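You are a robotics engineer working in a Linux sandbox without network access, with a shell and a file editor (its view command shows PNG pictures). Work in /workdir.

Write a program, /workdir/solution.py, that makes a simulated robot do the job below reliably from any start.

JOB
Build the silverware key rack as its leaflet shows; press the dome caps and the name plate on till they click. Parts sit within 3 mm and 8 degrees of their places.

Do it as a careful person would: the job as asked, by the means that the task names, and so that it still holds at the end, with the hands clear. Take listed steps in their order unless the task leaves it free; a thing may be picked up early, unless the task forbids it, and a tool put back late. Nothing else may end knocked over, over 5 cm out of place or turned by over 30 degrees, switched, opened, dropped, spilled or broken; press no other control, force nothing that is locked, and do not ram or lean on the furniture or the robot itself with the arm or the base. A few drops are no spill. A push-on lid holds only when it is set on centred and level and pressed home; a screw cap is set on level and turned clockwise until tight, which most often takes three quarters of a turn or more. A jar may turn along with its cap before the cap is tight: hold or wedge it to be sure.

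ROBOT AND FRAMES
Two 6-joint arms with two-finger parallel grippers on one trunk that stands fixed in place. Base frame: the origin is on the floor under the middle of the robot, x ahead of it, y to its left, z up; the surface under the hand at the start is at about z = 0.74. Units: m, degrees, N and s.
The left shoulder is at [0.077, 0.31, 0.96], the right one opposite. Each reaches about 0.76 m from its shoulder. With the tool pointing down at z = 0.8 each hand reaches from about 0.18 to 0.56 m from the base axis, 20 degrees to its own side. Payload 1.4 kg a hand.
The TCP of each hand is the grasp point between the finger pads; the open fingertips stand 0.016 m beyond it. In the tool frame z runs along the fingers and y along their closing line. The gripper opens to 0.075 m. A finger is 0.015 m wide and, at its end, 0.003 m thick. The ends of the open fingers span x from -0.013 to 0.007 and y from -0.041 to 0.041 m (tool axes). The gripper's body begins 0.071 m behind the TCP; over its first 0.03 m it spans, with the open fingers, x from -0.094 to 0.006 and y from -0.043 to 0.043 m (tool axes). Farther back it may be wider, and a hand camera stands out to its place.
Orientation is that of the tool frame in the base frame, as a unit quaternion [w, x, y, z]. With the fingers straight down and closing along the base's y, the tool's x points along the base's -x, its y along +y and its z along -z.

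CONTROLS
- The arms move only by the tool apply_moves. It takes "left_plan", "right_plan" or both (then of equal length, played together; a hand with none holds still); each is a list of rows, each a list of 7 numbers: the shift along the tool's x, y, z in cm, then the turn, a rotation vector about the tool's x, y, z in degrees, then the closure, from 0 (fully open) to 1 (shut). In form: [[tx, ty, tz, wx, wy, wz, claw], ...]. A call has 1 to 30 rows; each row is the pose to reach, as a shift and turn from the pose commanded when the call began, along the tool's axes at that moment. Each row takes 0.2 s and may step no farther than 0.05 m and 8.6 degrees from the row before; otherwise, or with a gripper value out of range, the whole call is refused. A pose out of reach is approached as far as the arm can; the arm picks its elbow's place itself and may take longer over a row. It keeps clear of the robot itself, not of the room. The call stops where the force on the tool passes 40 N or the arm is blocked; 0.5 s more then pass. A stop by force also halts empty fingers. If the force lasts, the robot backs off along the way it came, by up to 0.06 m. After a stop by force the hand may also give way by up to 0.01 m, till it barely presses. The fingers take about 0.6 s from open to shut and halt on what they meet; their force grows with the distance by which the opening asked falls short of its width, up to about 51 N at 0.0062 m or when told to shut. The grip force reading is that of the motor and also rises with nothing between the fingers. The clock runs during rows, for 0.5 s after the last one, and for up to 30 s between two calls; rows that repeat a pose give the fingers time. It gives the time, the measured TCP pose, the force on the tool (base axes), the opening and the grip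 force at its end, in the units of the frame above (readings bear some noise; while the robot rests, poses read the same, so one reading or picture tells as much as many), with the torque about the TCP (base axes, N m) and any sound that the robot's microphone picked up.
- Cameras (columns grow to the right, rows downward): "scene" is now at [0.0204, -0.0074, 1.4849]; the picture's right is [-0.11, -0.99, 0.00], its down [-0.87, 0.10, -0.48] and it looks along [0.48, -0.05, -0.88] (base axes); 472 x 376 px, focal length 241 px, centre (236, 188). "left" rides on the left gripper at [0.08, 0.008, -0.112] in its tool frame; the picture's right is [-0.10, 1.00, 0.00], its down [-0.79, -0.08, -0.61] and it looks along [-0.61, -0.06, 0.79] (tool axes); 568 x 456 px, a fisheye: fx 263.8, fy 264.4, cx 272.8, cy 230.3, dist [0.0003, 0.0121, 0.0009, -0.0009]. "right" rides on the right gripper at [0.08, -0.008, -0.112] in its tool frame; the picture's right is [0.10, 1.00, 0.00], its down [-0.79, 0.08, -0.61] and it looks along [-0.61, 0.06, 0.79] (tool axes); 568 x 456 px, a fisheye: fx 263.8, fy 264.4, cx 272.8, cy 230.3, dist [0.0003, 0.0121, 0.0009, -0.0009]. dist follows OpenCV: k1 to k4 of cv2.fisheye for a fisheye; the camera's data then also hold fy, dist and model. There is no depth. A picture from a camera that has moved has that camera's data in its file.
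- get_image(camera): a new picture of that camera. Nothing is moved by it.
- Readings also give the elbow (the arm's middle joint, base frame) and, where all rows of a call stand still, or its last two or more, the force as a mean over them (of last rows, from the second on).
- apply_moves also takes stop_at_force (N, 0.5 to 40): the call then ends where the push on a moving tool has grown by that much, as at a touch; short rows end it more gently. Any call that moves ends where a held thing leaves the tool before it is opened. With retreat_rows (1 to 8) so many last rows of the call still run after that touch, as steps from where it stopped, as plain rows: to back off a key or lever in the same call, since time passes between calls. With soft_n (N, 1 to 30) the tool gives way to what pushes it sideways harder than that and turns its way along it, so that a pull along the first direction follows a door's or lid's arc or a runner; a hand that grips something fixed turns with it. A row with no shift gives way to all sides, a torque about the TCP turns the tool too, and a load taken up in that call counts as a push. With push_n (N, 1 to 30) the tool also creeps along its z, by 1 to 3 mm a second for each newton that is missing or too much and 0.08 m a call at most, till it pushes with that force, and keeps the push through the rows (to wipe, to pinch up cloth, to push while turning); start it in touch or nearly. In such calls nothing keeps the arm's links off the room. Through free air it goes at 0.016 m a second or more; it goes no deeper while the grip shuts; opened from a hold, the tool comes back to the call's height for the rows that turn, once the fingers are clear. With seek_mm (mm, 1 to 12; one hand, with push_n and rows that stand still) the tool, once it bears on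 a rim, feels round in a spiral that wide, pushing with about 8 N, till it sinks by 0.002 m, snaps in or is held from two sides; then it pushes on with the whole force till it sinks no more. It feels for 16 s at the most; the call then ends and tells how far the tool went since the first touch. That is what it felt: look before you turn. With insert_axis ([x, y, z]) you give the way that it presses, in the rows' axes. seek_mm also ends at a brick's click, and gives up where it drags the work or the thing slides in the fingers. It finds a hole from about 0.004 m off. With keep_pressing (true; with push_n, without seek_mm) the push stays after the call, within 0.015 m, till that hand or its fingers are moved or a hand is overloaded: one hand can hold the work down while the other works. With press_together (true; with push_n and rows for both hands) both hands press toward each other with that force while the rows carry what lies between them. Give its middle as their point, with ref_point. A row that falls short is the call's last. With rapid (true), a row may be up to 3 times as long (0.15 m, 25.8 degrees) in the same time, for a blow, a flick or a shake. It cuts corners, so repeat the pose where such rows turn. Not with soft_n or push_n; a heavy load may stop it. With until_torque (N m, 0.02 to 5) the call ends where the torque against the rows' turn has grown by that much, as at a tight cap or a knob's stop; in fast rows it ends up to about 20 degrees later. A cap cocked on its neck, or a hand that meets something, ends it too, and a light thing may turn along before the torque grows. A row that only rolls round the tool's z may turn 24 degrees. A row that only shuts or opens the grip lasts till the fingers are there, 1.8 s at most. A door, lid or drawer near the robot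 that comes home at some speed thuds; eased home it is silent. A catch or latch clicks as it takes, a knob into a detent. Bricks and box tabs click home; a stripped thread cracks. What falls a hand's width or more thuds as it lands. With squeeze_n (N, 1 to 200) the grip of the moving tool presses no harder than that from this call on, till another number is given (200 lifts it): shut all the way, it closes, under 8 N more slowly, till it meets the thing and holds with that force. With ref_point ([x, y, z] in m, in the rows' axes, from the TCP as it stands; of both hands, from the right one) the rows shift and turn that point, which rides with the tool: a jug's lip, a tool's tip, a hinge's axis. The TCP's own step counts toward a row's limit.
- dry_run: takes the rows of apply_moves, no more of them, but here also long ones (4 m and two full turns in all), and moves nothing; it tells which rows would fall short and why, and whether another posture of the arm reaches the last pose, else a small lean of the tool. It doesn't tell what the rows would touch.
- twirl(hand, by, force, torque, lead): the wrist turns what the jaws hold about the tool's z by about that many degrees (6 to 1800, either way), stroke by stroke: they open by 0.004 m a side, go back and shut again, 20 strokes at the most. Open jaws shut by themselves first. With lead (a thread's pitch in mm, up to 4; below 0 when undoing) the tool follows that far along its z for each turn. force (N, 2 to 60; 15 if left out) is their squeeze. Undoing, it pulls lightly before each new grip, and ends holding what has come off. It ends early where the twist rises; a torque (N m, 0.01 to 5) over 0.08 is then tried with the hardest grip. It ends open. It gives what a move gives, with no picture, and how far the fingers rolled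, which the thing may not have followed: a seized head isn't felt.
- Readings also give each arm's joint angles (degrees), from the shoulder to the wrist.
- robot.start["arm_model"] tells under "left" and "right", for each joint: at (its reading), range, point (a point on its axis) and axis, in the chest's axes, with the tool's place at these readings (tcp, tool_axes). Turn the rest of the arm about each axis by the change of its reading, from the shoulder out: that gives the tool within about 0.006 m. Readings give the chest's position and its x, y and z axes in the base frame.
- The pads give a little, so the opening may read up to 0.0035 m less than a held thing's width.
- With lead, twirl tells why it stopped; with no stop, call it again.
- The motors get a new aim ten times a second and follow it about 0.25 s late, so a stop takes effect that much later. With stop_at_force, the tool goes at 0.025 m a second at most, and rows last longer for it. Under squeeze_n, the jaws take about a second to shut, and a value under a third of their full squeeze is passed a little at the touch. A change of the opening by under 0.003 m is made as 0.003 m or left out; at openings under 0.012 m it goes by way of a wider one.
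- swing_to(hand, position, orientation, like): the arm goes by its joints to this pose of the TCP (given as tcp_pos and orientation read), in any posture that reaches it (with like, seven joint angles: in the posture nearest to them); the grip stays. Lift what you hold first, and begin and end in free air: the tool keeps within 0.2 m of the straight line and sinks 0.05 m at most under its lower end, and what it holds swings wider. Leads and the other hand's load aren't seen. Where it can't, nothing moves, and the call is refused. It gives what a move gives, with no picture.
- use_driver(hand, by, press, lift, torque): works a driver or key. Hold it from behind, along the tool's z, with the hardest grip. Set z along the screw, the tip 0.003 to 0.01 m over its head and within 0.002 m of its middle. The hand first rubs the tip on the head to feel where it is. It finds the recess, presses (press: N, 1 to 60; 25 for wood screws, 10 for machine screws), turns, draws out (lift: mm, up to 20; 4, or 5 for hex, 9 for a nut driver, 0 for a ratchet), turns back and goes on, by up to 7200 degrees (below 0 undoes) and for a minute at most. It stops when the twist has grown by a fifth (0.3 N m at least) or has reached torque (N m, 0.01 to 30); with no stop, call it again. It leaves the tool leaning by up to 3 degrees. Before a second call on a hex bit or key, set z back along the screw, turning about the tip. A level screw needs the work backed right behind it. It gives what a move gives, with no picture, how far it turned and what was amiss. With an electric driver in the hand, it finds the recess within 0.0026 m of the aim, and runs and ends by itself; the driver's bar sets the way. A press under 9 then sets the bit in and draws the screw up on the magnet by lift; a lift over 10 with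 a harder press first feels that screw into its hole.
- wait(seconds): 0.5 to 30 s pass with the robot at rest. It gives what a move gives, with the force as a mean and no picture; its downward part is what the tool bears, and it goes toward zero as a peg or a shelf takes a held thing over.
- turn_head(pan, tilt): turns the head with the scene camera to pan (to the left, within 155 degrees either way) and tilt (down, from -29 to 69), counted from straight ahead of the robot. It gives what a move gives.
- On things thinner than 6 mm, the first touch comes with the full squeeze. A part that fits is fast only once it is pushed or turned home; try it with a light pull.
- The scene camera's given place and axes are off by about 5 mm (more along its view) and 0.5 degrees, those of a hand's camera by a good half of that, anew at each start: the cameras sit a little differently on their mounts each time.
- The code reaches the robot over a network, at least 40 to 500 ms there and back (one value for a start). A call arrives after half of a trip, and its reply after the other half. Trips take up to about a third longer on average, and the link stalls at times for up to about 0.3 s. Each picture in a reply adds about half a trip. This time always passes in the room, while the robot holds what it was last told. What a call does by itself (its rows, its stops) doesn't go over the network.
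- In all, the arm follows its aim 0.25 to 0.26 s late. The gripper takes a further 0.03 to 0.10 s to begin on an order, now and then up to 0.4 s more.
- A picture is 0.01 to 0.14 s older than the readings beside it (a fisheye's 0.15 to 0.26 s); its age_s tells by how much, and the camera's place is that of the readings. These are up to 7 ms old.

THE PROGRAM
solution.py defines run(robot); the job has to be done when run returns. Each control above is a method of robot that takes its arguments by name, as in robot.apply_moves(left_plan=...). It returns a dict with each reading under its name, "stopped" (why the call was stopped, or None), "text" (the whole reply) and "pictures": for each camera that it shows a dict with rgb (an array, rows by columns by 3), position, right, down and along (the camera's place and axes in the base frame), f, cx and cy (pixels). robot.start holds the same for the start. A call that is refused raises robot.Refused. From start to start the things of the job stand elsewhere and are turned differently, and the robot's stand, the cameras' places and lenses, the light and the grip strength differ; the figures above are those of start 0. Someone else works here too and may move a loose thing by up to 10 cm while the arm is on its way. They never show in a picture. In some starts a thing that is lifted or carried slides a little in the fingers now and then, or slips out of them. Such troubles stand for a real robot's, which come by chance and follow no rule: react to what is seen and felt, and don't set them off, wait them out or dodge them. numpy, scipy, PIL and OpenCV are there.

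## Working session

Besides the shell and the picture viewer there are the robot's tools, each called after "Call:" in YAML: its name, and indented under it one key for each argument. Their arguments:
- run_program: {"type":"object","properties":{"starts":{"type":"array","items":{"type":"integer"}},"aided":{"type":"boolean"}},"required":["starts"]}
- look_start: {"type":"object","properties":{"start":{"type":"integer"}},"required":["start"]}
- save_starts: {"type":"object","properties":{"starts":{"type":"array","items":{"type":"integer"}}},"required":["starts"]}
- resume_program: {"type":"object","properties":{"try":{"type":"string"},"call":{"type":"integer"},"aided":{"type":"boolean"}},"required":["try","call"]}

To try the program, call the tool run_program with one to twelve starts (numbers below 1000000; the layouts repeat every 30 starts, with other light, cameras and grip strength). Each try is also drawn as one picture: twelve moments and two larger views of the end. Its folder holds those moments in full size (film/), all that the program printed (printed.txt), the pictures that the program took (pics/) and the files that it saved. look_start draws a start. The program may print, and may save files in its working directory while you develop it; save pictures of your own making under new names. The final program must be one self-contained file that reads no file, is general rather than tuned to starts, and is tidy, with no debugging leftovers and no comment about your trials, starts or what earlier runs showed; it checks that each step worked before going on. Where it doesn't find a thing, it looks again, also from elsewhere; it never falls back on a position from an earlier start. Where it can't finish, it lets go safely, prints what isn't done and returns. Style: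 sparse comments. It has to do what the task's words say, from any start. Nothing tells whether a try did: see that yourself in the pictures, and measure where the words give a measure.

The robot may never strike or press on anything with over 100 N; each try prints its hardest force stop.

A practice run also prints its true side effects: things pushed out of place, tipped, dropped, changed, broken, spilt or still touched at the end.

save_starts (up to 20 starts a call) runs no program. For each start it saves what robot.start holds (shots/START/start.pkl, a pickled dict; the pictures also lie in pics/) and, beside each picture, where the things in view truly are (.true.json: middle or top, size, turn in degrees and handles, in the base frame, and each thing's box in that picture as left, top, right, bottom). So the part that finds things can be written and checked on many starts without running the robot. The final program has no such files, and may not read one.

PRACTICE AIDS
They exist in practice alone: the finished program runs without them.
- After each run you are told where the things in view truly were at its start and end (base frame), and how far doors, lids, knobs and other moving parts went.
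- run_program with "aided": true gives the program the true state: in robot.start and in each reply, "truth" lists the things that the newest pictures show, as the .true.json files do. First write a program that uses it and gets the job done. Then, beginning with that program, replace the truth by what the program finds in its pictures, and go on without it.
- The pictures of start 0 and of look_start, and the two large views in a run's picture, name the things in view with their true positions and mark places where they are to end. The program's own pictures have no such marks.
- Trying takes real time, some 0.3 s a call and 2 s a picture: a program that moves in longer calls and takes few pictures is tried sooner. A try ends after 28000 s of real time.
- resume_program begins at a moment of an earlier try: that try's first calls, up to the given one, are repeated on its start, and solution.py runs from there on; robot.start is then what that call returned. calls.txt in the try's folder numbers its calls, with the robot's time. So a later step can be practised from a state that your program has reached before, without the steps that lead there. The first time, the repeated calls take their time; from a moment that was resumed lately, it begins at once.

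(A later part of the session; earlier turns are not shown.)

Call:
look_start:
  start: 4

```text
clock: 0.0
left_tcp_pos: [0.2783, 0.4453, 0.955]
left_orientation: [-0.003, -0.006, 1.0, 0.003]
left_wrist_force: [0.0, -0.7, 0.1]
left_moment: [-0.01, -0.05, 0.0]
left_grip_width: 0.075
left_gripper_force: 0.0
left_joint angles: [-28.9, 6.6, 0.0, 103.4, 70.2, 90.5, -28.2]
left_elbow: [0.1041, 0.3241, 1.2221]
right_tcp_pos: [0.3041, -0.5505, 0.9568]
right_orientation: [0.003, 0.007, 1.0, -0.009]
right_wrist_force: [0.2, -0.3, 0.2]
right_moment: [0.01, 0.02, -0.02]
right_grip_width: 0.075
right_gripper_force: 0.0
right_joint angles: [-40.8, 23.7, 0.0, 81.0, 74.4, 90.6, -40.1]
right_elbow: [0.156, -0.3831, 1.2021]
chest position: [0.0001, 0.0001, 0.96]
chest axes: [[1.0, 0.0, 0.0], [0.0, 1.0, 0.0], [0.0, 0.0, 1.0]]
head pan, tilt: [-1.8, 49.9]
pictures: runs/003_start4/pics/000_scene.png, runs/003_start4/pics/000_right.png, runs/003_start4/pics/000_left.png
```

```bash
cd /workdir; python3 -c "
from PIL import Image
im=Image.open('runs/003_start4/pics/000_scene.png')
im.crop((100,100,400,280)).resize((1500,900),Image.BICUBIC).save('/tmp/a.png')
"; ls runs/003_start4 runs/003_start4/*
```

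```text
runs/003_start4:
pics

runs/003_start4/pics:
000_left.json
000_left.png
000_right.json
000_right.png
000_scene.json
000_scene.png
```

View /tmp/a.png

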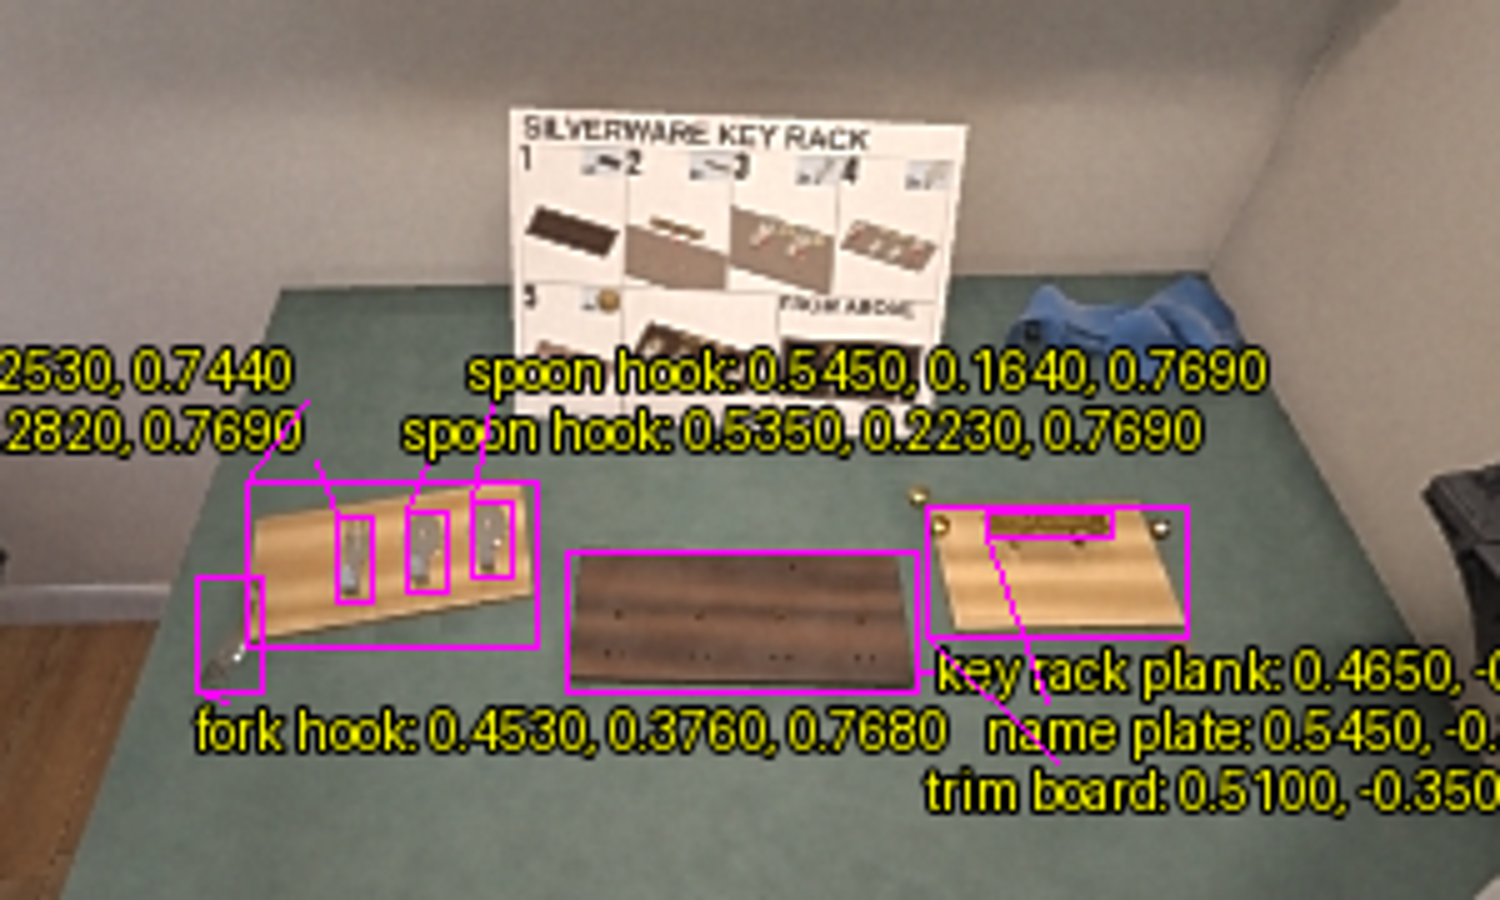

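```bash
mkdir -p /workdir/dev && cd /workdir/dev && cat > kin.py <<'EOF'
import numpy as np, pickle
from scipy.spatial.transform import Rotation as Rot
class Kin:
    def __init__(s, m, chest):
        idx=[0,1,3,4,5,6]
        s.at=np.radians(np.array(m['at'])[idx]); s.rng=np.radians(np.array(m['range'])[idx])
        s.pt=np.array(m['point'])[idx]+chest; s.ax=np.array(m['axis'])[idx]
        s.ax/=np.linalg.norm(s.ax,axis=1)[:,None]
        s.p0=np.array(m['tcp'])+chest; s.R0=Rot.from_matrix(np.array(m['tool_axes']).T).as_matrix()
    def fk(s,q,jac=False):
        R=np.eye(3);t=np.zeros(3);A=[];P=[]
        for a,p,d in zip(s.ax,s.pt,q-s.at):
            A.append(R@a);P.append(R@p+t)
            r=Rot.from_rotvec(a*d).as_matrix()
            t=t+R@(p-r@p);R=R@r
        p=R@s.p0+t
        if jac:
            A=np.array(A);P=np.array(P)
            return p,R@s.R0,np.vstack([np.cross(A,p-P).T,A.T]),P
        return p,R@s.R0
    def ik(s,p,R,q=None):
        q=s.at.copy() if q is None else q.copy()
        for i in range(60):
            pp,RR,J,_=s.fk(q,True)
            e=np.r_[p-pp,0.2*Rot.from_matrix(R@RR.T).as_rotvec()]
            if np.linalg.norm(e)<1e-4: break
            J[3:]*=0.2
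            dq=np.linalg.solve(J.T@J+1e-4*np.eye(6),J.T@e)
            dq*=min(1,0.4/np.abs(dq).max())
            q=np.clip(q+dq,s.rng[:,0],s.rng[:,1])
        return q,np.linalg.norm(e)
if __name__=='__main__':
    st=pickle.load(open('../shots/0/start.pkl','rb'))
    for h in ('left','right'):
        k=Kin(st['arm_model'][h],np.array(st['chest position']))
        p,R,J,P=k.fk(np.radians([0,0,90,0,90,0]),True)
        print(h,p.round(4),R.round(3),P.round(4))
    k=Kin(st['arm_model']['left'],np.array(st['chest position']))
    D=np.diag([-1.,1,-1])
    for z in (0.75,0.78,0.82,0.86,0.9):
      out=[]
      for tilt in (-30,-15,0,10,20,30,45,60,75,90):
        R=Rot.from_euler('y',-tilt,degrees=True).as_matrix()@D
        ok=[r for r in np.arange(0.1,0.8,0.01) if k.ik(np.array([0.06+r,0.3,z]),R)[1]<1e-3]
        out.append((tilt,round(min(ok),2),round(max(ok),2)) if ok else (tilt,))
      print(z,[tuple(map(float,o)) for o in out])
EOF
python3 kin.py
```

```text
left [0.5653 0.3    1.2399] [[-0. -0.  1.]
 [ 0.  1.  0.]
 [-1.  0. -0.]] [[0.06   0.2999 0.9191]
 [0.08   0.2999 0.96  ]
 [0.08   0.2999 1.224 ]
 [0.325  0.2999 1.2839]
 [0.3989 0.2999 1.3235]
 [0.4343 0.2999 1.2839]]
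right [ 0.5654 -0.3001  1.24  ] [[-0.  0.  1.]
 [ 0.  1. -0.]
 [-1.  0. -0.]] [[ 0.06   -0.3001  0.9191]
 [ 0.08   -0.3001  0.96  ]
 [ 0.08   -0.3001  1.224 ]
 [ 0.3251 -0.3     1.284 ]
 [ 0.399  -0.3001  1.3235]
 [ 0.4344 -0.3001  1.284 ]]
0.75 [(-30.0, 0.1, 0.35), (-15.0, 0.1, 0.42), (0.0, 0.1, 0.49), (10.0, 0.1, 0.53), (20.0, 0.14, 0.57), (30.0, 0.19, 0.61), (45.0, 0.25, 0.67), (60.0, 0.33, 0.72), (75.0, 0.47, 0.74), (90.0, 0.59, 0.75)]
0.78 [(-30.0, 0.1, 0.35), (-15.0, 0.1, 0.42), (0.0, 0.1, 0.49), (10.0, 0.1, 0.53), (20.0, 0.12, 0.57), (30.0, 0.17, 0.61), (45.0, 0.25, 0.67), (60.0, 0.29, 0.72), (75.0, 0.44, 0.75), (90.0, 0.57, 0.75)]
0.82 [(-30.0, 0.1, 0.33), (-15.0, 0.1, 0.41), (0.0, 0.1, 0.48), (10.0, 0.1, 0.52), (20.0, 0.1, 0.56), (30.0, 0.1, 0.61), (45.0, 0.22, 0.67), (60.0, 0.29, 0.72), (75.0, 0.4, 0.75), (90.0, 0.55, 0.76)]
0.86 [(-30.0, 0.1, 0.3), (-15.0, 0.1, 0.39), (0.0, 0.1, 0.47), (10.0, 0.1, 0.51), (20.0, 0.1, 0.55), (30.0, 0.1, 0.6), (45.0, 0.13, 0.66), (60.0, 0.27, 0.72), (75.0, 0.33, 0.75), (90.0, 0.52, 0.77)]
0.9 [(-30.0, 0.1, 0.26), (-15.0, 0.1, 0.36), (0.0, 0.1, 0.45), (10.0, 0.1, 0.5), (20.0, 0.1, 0.54), (30.0, 0.1, 0.59), (45.0, 0.11, 0.65), (60.0, 0.18, 0.71), (75.0, 0.32, 0.75), (90.0, 0.47, 0.77)]
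```

```bash
cd /workdir && cat > solution.py <<'EOF'
import numpy as np, os, pickle, time
from scipy.spatial.transform import Rotation as Rot
D=np.diag([-1.,1,-1])
def quat(R):
    x,y,z,w=Rot.from_matrix(R).as_quat(); return [w,x,y,z]
def pose(hand,p,lean,roll=0):
    sy=0.3 if hand=='left' else -0.3
    az=np.arctan2(p[1]-sy,p[0]-0.06)
    return Rot.from_euler('z',az).as_matrix()@Rot.from_euler('y',-lean,degrees=True).as_matrix()@Rot.from_euler('z',roll,degrees=True).as_matrix()@D
def run(robot):
    print(os.getcwd(), os.listdir('.'), os.path.exists('/workdir/dev'), os.cpu_count())
    print(robot.start.get('truth'))
    log=[]
    def go(h,p,lean,roll=0):
        try:
            r=robot.swing_to(hand=h,position=list(p),orientation=quat(pose(h,p,lean,roll)))
        except robot.Refused as e:
            print('refused',e); return
        print(p,r['text'])
        r=robot.get_image(camera=h); log.append(r)
        print(r.keys())
    go('left',[0.50,0.25,0.90],0)
    go('left',[0.53,0.23,0.83],0)
    go('left',[0.53,0.22,0.81],20)
    go('left',[0.53,0.28,0.81],20)
    go('left',[0.50,0.25,0.83],45)
    go('left',[0.50,0.25,0.83],20,90)
    go('left',[0.53,0.05,0.85],20)
    go('left',[0.53,0.0,0.80],30)
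    go('left',[0.35,0.4,0.95],0)
    go('right',[0.50,-0.35,0.90],0)
    go('right',[0.53,-0.35,0.80],0)
    go('right',[0.51,-0.35,0.80],45)
    go('right',[0.44,-0.36,0.80],0)
    go('right',[0.43,-0.36,0.79],40)
    go('right',[0.52,-0.1,0.88],20)
    go('right',[0.52,-0.12,0.80],20)
    go('right',[0.49,-0.12,0.80],45)
    go('right',[0.66,-0.12,0.90],75)
    go('right',[0.70,-0.14,0.88],65)
    go('right',[0.35,-0.4,0.95],0)
    pickle.dump(log,open('log.pkl','wb'))
EOF
```

```text
(no output)
```

Call:
run_program:
  starts: [0]
  aided: true

```text
start 0: the program ran to its end; ended at 28 s after 40 calls; force stops 0; side effects: none; picture: runs/004_start0/film.png
truly, at the start (base frame, m): key rack plank middle [0.527, -0.075, 0.749], turned -90.0 degrees; spoon hook middle [0.539, 0.217, 0.769], turned -92.0 degrees; fork hook middle [0.536, 0.371, 0.769], turned 104.0 degrees; fork hook middle [0.545, 0.277, 0.769], turned -92.0 degrees; spoon hook middle [0.537, 0.157, 0.769], turned -92.0 degrees; dome cap middle [0.438, -0.457, 0.75], turned -162.0 degrees; dome cap middle [0.524, -0.255, 0.755], turned 72.0 degrees; dome cap middle [0.432, -0.364, 0.747], turned -75.0 degrees; dome cap middle [0.505, -0.322, 0.755], turned -134.0 degrees; name plate middle [0.545, -0.35, 0.762], turned -90.0 degrees; trim board middle [0.51, -0.35, 0.75], turned -90.0 degrees; hook board middle [0.544, 0.247, 0.744], turned -92.0 degrees
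truly, at the end (base frame, m): key rack plank middle [0.527, -0.074, 0.749], turned -90.0 degrees; spoon hook middle [0.539, 0.217, 0.769], turned -92.0 degrees; fork hook middle [0.536, 0.371, 0.769], turned 104.0 degrees; fork hook middle [0.542, 0.278, 0.769], turned -97.0 degrees; spoon hook middle [0.537, 0.157, 0.769], turned -92.0 degrees; dome cap middle [0.438, -0.457, 0.75], turned -162.0 degrees; dome cap middle [0.524, -0.255, 0.755], turned 72.0 degrees; dome cap middle [0.432, -0.364, 0.747], turned -75.0 degrees; dome cap middle [0.505, -0.322, 0.755], turned -134.0 degrees; name plate middle [0.546, -0.35, 0.762], turned -92.0 degrees; trim board middle [0.51, -0.35, 0.75], turned -90.0 degrees; hook board middle [0.544, 0.247, 0.744], turned -92.0 degrees
)
[0.66, -0.12, 0.9] clock: 25.2
left_tcp_pos: [0.3527, 0.4028, 0.9502]
left_orientation: [0.004, -0.171, 0.985, 0.005]
left_wrist_force: [0.6, 0.9, 0.6]
left_moment: [0.05, -0.05, 0.04]
left_grip_width: 0.075
left_gripper_force: 0.1
left_joint angles: [-19.2, 17.7, 0.0, 90.7, 70.9, 90.5, 0.5]
left_elbow: [0.1552, 0.3331, 1.2121]
right_tcp_pos: [0.6583, -0.1225, 0.9121]
right_orientation: [0.603, -0.113, 0.785, 0.086]
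right_wrist_force: [-5.2, -1.5, 2.9]
right_moment: [0.0, 0.12, 0.03]
right_grip_width: 0.075
right_gripper_force: 0.0
right_joint angles: [16.6, 41.3, 0.0, 96.5, -32.8, 90.2, 0.0]
right_elbow: [0.2461, -0.245, 1.1581]
chest position: [-0.0, -0.0001, 0.96]
chest axes: [[1.0, 0.0, 0.0], [0.0, 1.0, 0.0], [0.0, 0.0, 1.0]]
head pan, tilt: [-6.4, 61.3]
dict_keys(['stopped', 'text', 'taken', 'truth', 'pictures'])
[0.7, -0.14, 0.88] clock: 26.4
left_tcp_pos: [0.3527, 0.4028, 0.9502]
left_orientation: [0.004, -0.17, 0.985, 0.005]
left_wrist_force: [1.3, -0.1, 0.1]
left_moment: [0.09, -0.03, 0.05]
left_grip_width: 0.075
left_gripper_force: 0.1
left_joint angles: [-19.2, 17.7, 0.0, 90.7, 70.9, 90.5, 0.5]
left_elbow: [0.1552, 0.3331, 1.2121]
right_tcp_pos: [0.7061, -0.1381, 0.9045]
right_orientation: [0.564, -0.101, 0.817, 0.069]
right_wrist_force: [-8.3, -1.8, 2.0]
right_moment: [0.04, -0.07, 0.02]
right_grip_width: 0.075
right_gripper_force: 0.0
right_joint angles: [14.1, 50.6, 0.0, 75.6, -15.4, 90.1, 0.0]
right_elbow: [0.277, -0.245, 1.1279]
chest position: [-0.0, -0.0001, 0.96]
chest axes: [[1.0, 0.0, 0.0], [0.0, 1.0, 0.0], [0.0, 0.0, 1.0]]
head pan, tilt: [-6.4, 61.3]
dict_keys(['stopped', 'text', 'taken', 'truth', 'pictures'])
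[0.35, -0.4, 0.95] clock: 27.9
left_tcp_pos: [0.3525, 0.4027, 0.9503]
left_orientation: [0.004, -0.17, 0.985, 0.005]
left_wrist_force: [0.9, 0.3, 0.0]
left_moment: [0.08, 0.0, 0.04]
left_grip_width: 0.075
left_gripper_force: 0.1
left_joint angles: [-19.1, 17.7, 0.0, 90.8, 71.0, 90.5, 0.5]
left_elbow: [0.1552, 0.3331, 1.2121]
right_tcp_pos: [0.3656, -0.4096, 0.951]
right_orientation: [0.037, 0.163, 0.986, -0.012]
right_wrist_force: [0.4, -1.6, 1.8]
right_moment: [-0.08, -0.01, 0.06]
right_grip_width: 0.075
right_gripper_force: 0.0
right_joint angles: [-19.3, 17.3, 0.0, 90.6, 67.7, 90.7, -0.5]
right_elbow: [0.1531, -0.3329, 1.2119]
chest position: [-0.0, -0.0002, 0.96]
chest axes: [[1.0, -0.0002, 0.0], [0.0002, 1.0, 0.0], [0.0, 0.0, 1.0]]
head pan, tilt: [-6.4, 61.3]
dict_keys(['stopped', 'text', 'taken', 'truth', 'pictures'])
```

```bash
cd /workdir; ls runs/004_start0 runs/004_start0/pics | head -60; head -c 2500 runs/004_start0/printed.txt; echo; head -5 runs/004_start0/calls.txt
```

```text
runs/004_start0:
calls.txt
film
film.png
log.pkl
pics
printed.txt
solution.py

runs/004_start0/pics:
000_left.json
000_left.png
000_right.json
000_right.png
000_scene.json
000_scene.png
002_left.json
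002_left.png
004_left.json
004_left.png
006_left.json
006_left.png
009_left.json
009_left.png
011_left.json
011_left.png
013_left.json
013_left.png
015_left.json
015_left.png
018_left.json
018_left.png
020_left.json
020_left.png
022_right.json
022_right.png
024_right.json
024_right.png
027_right.json
027_right.png
029_right.json
029_right.png
031_right.json
031_right.png
033_right.json
033_right.png
036_right.json
036_right.png
038_right.json
038_right.png
040_right.json
040_right.png
042_right.json
042_right.png
045_right.json
045_right.png
/workdir/runs/004_start0 ['.link', 'solution.py', 'printed.txt', 'pics'] True 2
[{'name': 'key rack plank', 'centre': [0.527, -0.075, 0.749], 'size': [0.29, 0.13, 0.018], 'yaw': -90.0, 'tilt': 0, 'foot_top_z': [0.74, 0.758]}, {'name': 'spoon hook', 'centre': [0.539, 0.217, 0.769], 'size': [0.037, 0.093, 0.043], 'yaw': -92.0, 'tilt': 0, 'foot_top_z': [0.748, 0.791]}, {'name': 'fork hook', 'centre': [0.536, 0.371, 0.769], 'size': [0.027, 0.099, 0.043], 'yaw': 104.0, 'tilt': 0, 'foot_top_z': [0.748, 0.791]}, {'name': 'fork hook', 'centre': [0.545, 0.277, 0.769], 'size': [0.027, 0.099, 0.043], 'yaw': -92.0, 'tilt': 0, 'foot_top_z': [0.748, 0.791]}, {'name': 'spoon hook', 'centre': [0.537, 0.157, 0.769], 'size': [0.037, 0.093, 0.043], 'yaw': -92.0, 'tilt': 0, 'foot_top_z': [0.748, 0.791]}, {'name': 'dome cap', 'centre': [0.438, -0.457, 0.75], 'size': [0.018, 0.018, 0.014], 'yaw': -162.0, 'tilt': 31, 'foot_top_z': [0.738, 0.763]}, {'name': 'dome cap', 'centre': [0.524, -0.255, 0.755], 'size': [0.018, 0.018, 0.014], 'yaw': 72.0, 'tilt': 0, 'foot_top_z': [0.748, 0.762]}, {'name': 'dome cap', 'centre': [0.432, -0.364, 0.747], 'size': [0.018, 0.018, 0.014], 'yaw': -75.0, 'tilt': 0, 'foot_top_z': [0.74, 0.754]}, {'name': 'dome cap', 'centre': [0.505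, -0.322, 0.755], 'size': [0.018, 0.018, 0.014], 'yaw': -134.0, 'tilt': 0, 'foot_top_z': [0.748, 0.762]}, {'name': 'name plate', 'centre': [0.545, -0.35, 0.762], 'size': [0.112, 0.022, 0.004], 'yaw': -90.0, 'tilt': 0, 'foot_top_z': [0.76, 0.764]}, {'name': 'trim board', 'centre': [0.51, -0.35, 0.75], 'size': [0.2, 0.13, 0.02], 'yaw': -90.0, 'tilt': 0, 'foot_top_z': [0.74, 0.76]}, {'name': 'hook board', 'centre': [0.544, 0.247, 0.744], 'size': [0.25, 0.13, 0.008], 'yaw': -92.0, 'tilt': 0, 'foot_top_z': [0.74, 0.748]}]
[0.5, 0.25, 0.9] clock: 1.3
left_tcp_pos: [0.4967, 0.2435, 0.8978]
left_orientation: [-0.003, 0.081, 0.997, -0.002]
left_wrist_force: [-9.7, 0.0, -2.7]
left_moment: [0.07, -0.07, -0.09]
left_grip_width: 0.075
left_gripper_force: 0.1
left_joint angles: [7.4, 54.4, 0.0, 43.9, 82.1, 89.7, -1.9]
left_elbow: [0.293, 0.2689, 1.1139]
right_tcp_pos: [0.2521, -0.4788, 0.9726]
right_orientation: [-0.007, 0.006, 1.0, 0.0]
right_wrist_force: [-0.2, 0.3, 0.3]
right_moment: [0.04, -0.04, 0.03]
right_grip_width: 0.075
right_gripper_force: 0.0
right_joint angles: [-36.9, 5.9, 0.0, 100.2, 74.5, 90.5, -36.2]
right_elbow: [0.0981, -0.328, 1.223]
chest position: [-0.0, -0.0002, 0.96]
chest axes: [[1.0, -0.0002, 0.0], [0.0002, 1.0
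1 1.3 s swing_to
2 1.4 s get_image
3 2.5 s swing_to
4 2.5 s get_image
5 4.0 s swing_to
```

```bash
cd /workdir; cat > dev/mont.py <<'EOF'
import sys
from PIL import Image, ImageDraw
def mont(files,out,cols=3,crop=None,scale=1.0):
    ims=[]
    for f in files:
        im=Image.open(f).convert('RGB')
        if crop: im=im.crop(crop)
        if scale!=1: im=im.resize((int(im.width*scale),int(im.height*scale)),Image.BICUBIC)
        ImageDraw.Draw(im).text((3,3),f.split('/')[-1][:-4],fill=(255,255,0))
        ims.append(im)
    w=max(i.width for i in ims);h=max(i.height for i in ims)
    W=Image.new('RGB',(w*min(cols,len(ims)),h*((len(ims)+cols-1)//cols)))
    for k,im in enumerate(ims): W.paste(im,((k%cols)*w,(k//cols)*h))
    W.save(out)
if __name__=='__main__':
    import argparse,glob
    a=argparse.ArgumentParser();a.add_argument('dir');a.add_argument('ids',nargs='+');a.add_argument('-c',type=int,default=3);a.add_argument('-s',type=float,default=1);a.add_argument('-k',default=None);a.add_argument('-o',default='/tmp/a.png')
    a=a.parse_args()
    fs=[]
    for i in a.ids: fs+=sorted(glob.glob(f'{a.dir}/pics/{int(i):03d}_*.png')) if i.isdigit() else sorted(glob.glob(f'{a.dir}/{i}'))
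    mont(fs,a.o,a.c,tuple(map(int,a.k.split(','))) if a.k else None,a.s)
EOF
python3 dev/mont.py runs/004_start0 2 4 6 9 11 13 -k 110,60,460,340 -s 1.7
```

```text
(no output)
```

View /tmp/a.png

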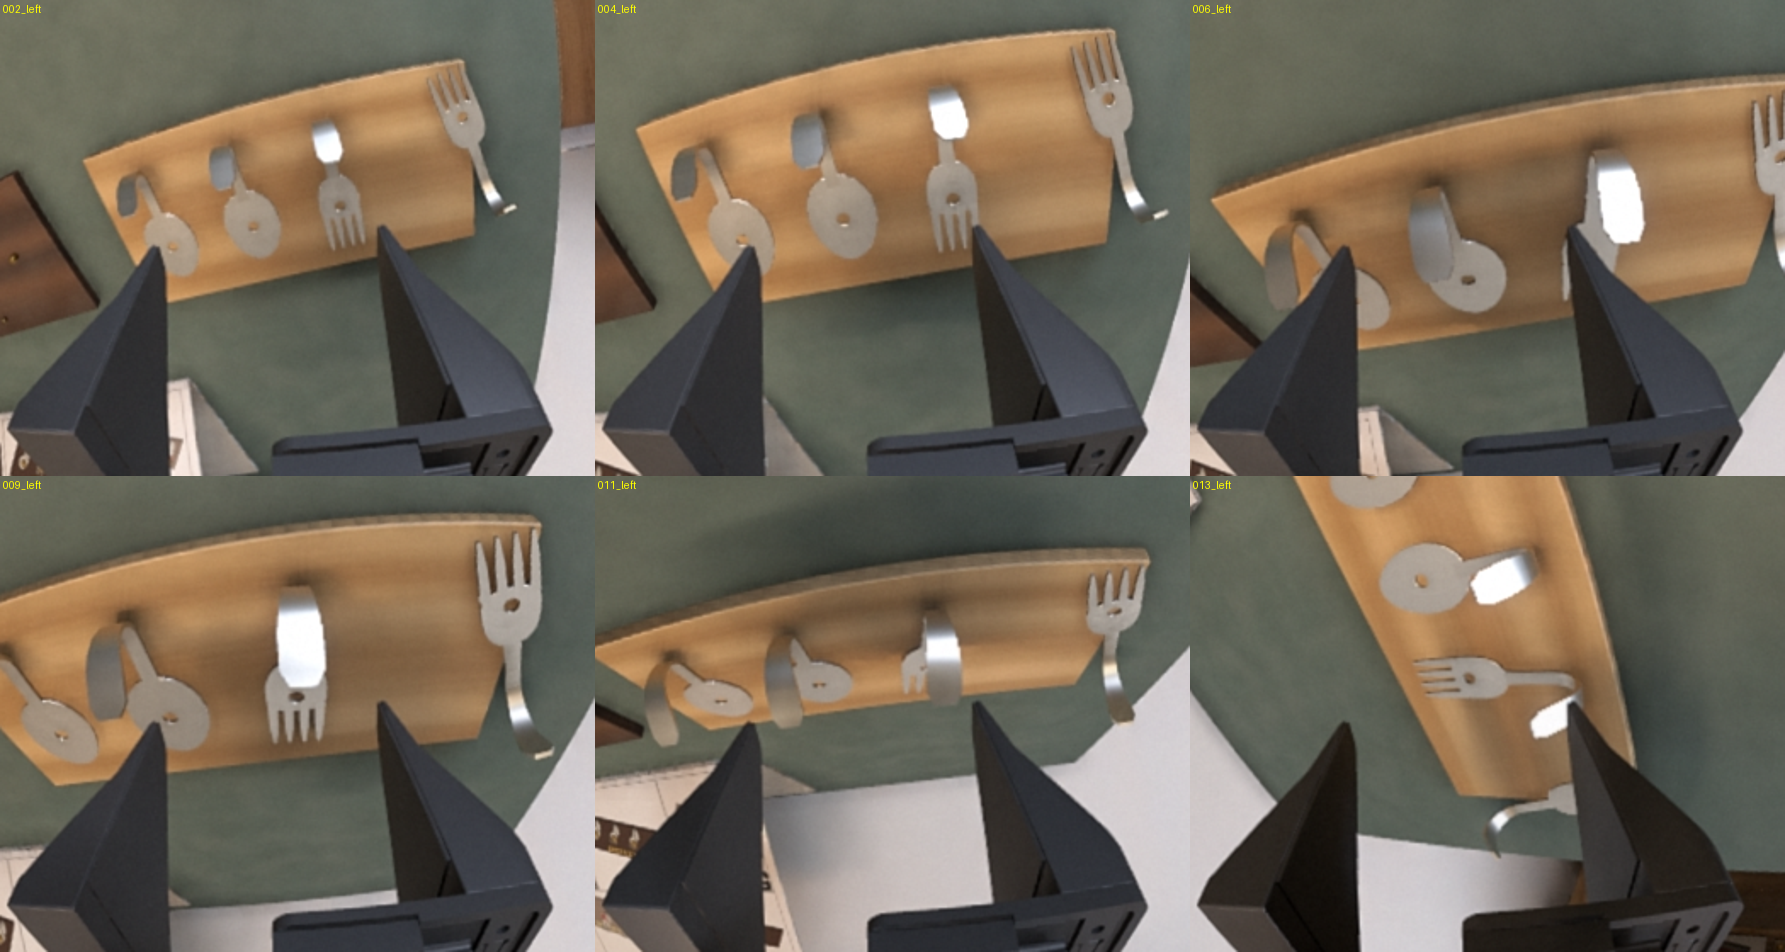

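```bash
cd /workdir; python3 dev/mont.py runs/004_start0 22 24 27 29 31 33 36 38 18 -k 110,60,460,320 -s 1.7; python3 -c "
from PIL import Image
im=Image.open('runs/004_start0/pics/040_right.png').rotate(180); im2=Image.open('runs/004_start0/pics/042_right.png').rotate(180)
W=Image.new('RGB',(1136,456));W.paste(im,(0,0));W.paste(im2,(568,0));W.resize((1704,684),Image.BICUBIC).save('/tmp/b.png')"
```

```text
(no output)
```

View /tmp/a.png

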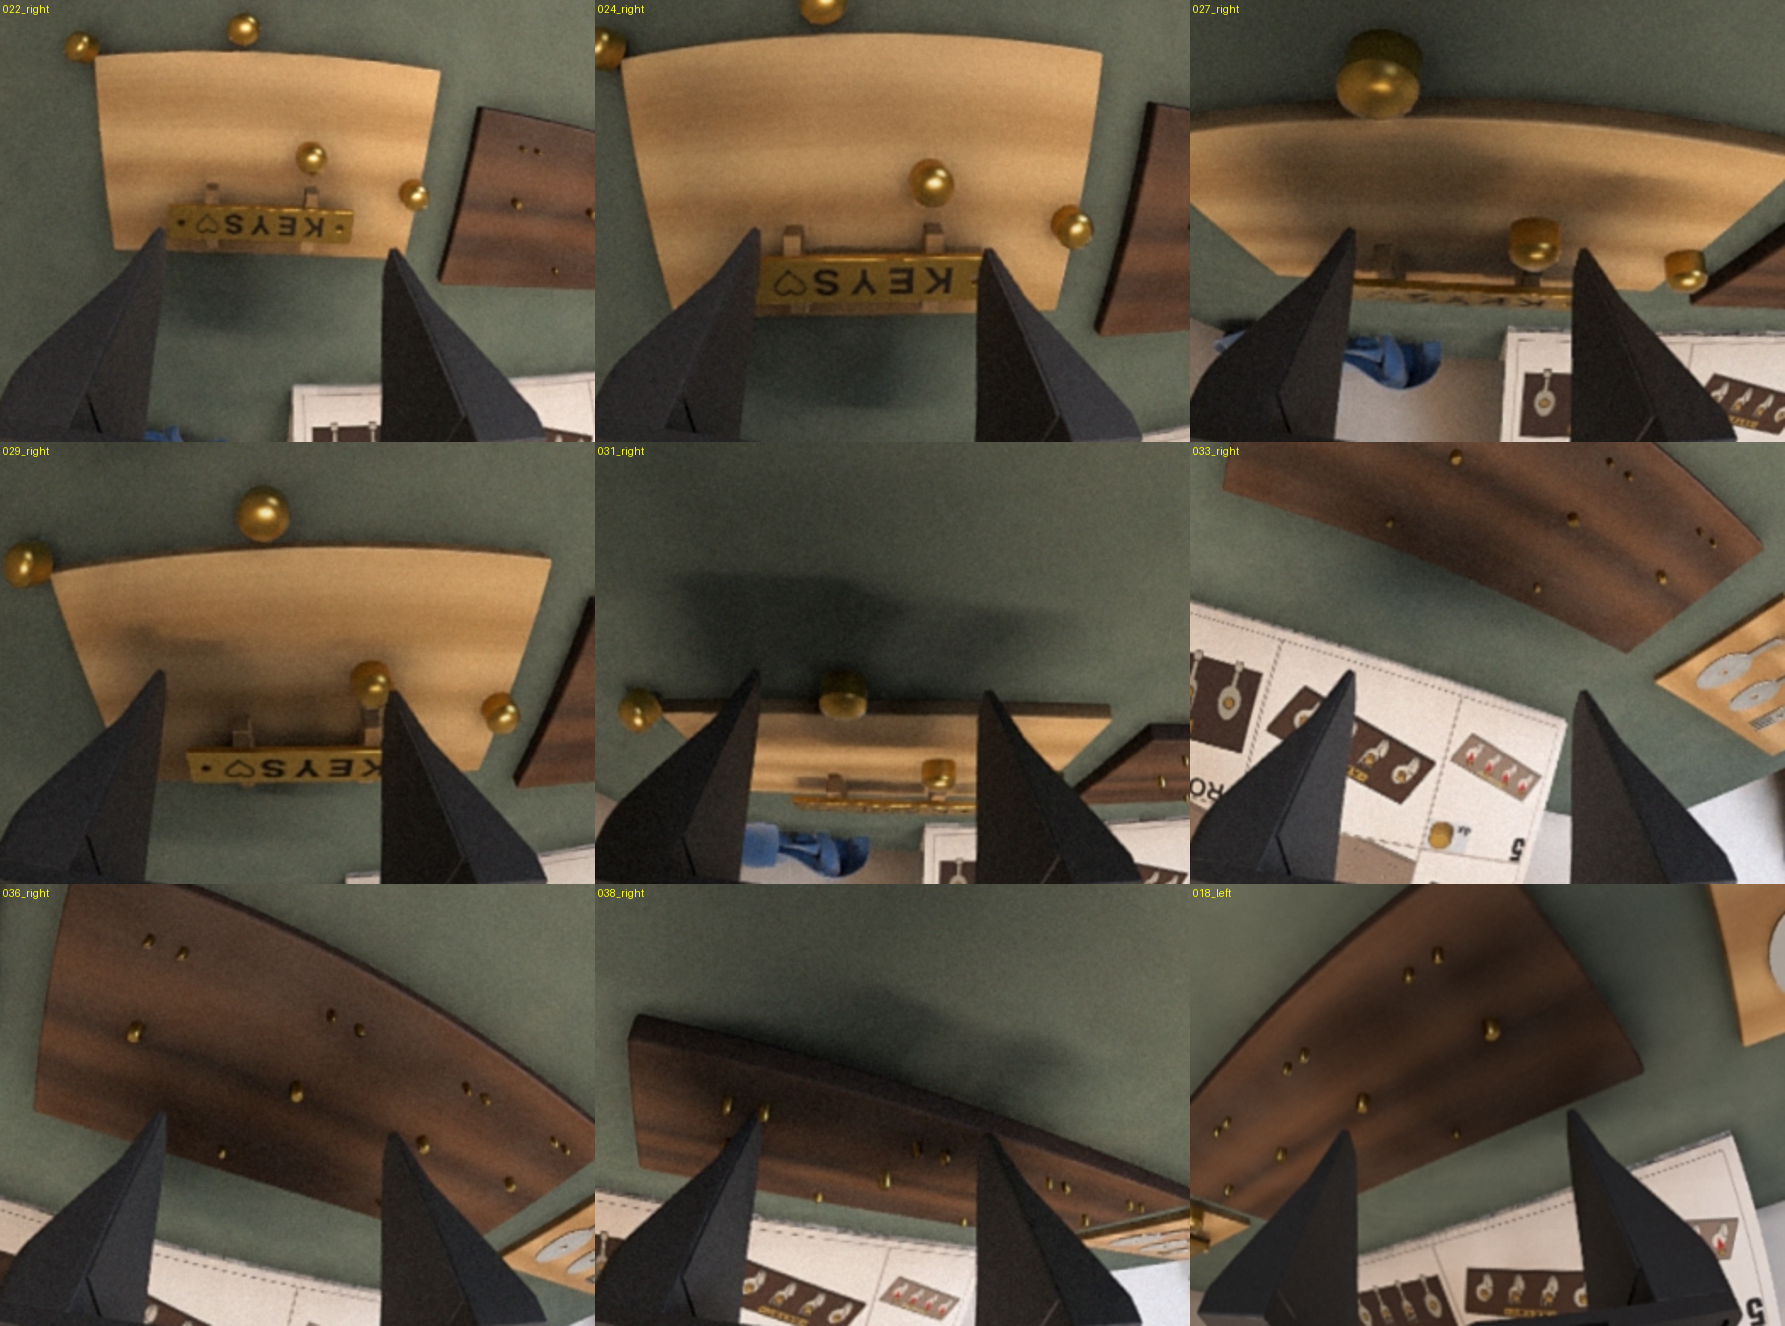

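View /tmp/b.png

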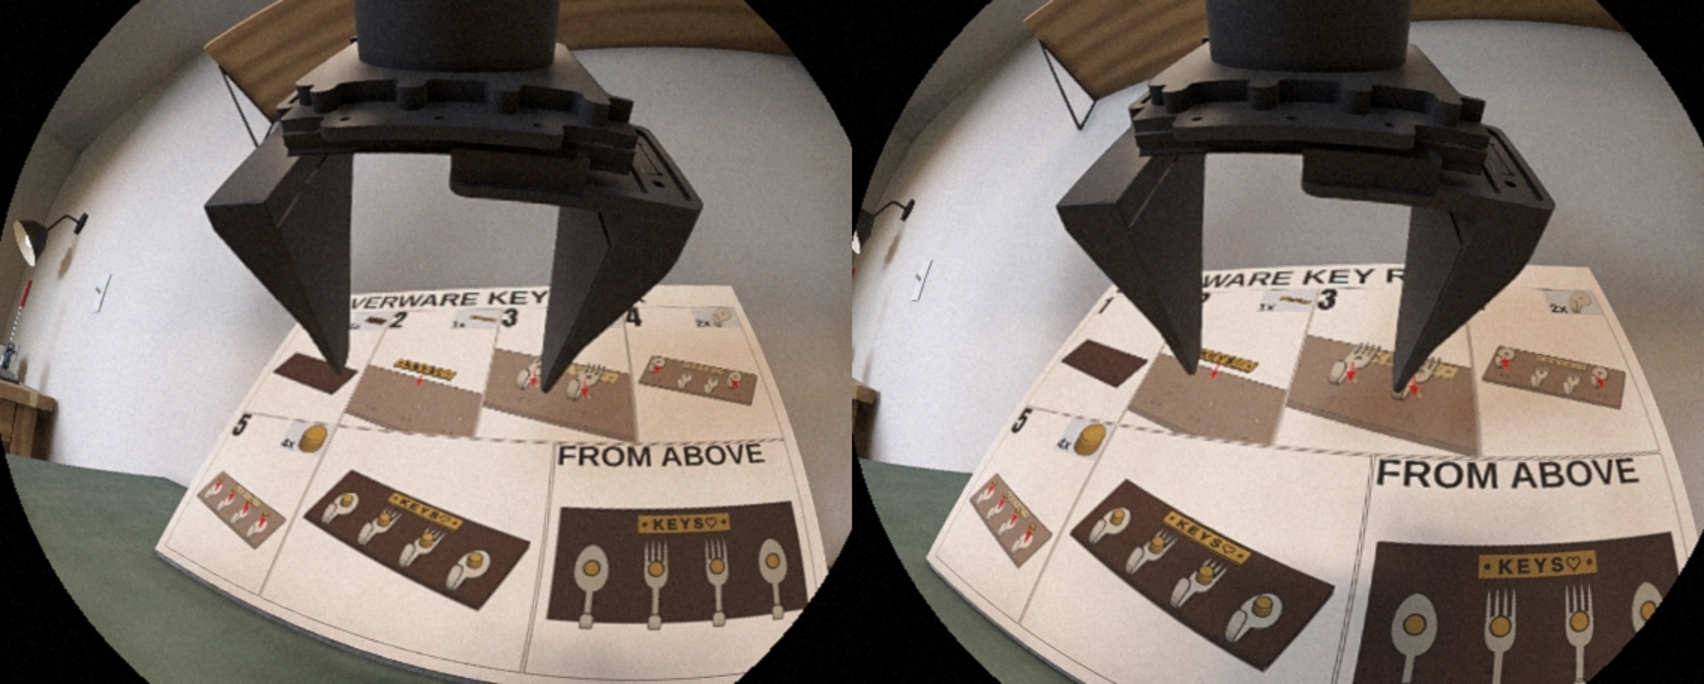

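```bash
cd /workdir
python3 -c "
import pickle, numpy as np, json
from PIL import Image
W=Image.new('RGB',(1800,1300))
for i in range(30):
    p=pickle.load(open(f'shots/{i}/start.pkl','rb'))['pictures']['scene']
    t=json.load(open(f'shots/{i}/pics/000_scene.true.json'))['things']
    y=[x for x in t if x['name']=='trim board'][0]['centre'][1]+0.22
    d=np.array([0.75,y,0.80])-p['position']; u=p['cx']+p['f']*d@p['right']/(d@p['along']); v=p['cy']+p['f']*d@p['down']/(d@p['along'])
    W.paste(Image.fromarray(p['rgb']).crop((int(u-75),int(v-65),int(u+75),int(v+65))).resize((300,260),Image.BICUBIC),((i%6)*300,(i//6)*260))
W.save('/tmp/a.png')
"; pip list 2>/dev/null | head -40; which gcc g++
```

```text
which: no gcc in (/usr/local/sbin:/usr/local/bin:/usr/sbin:/usr/bin:/sbin:/bin)
which: no g++ in (/usr/local/sbin:/usr/local/bin:/usr/sbin:/usr/bin:/sbin:/bin)
```

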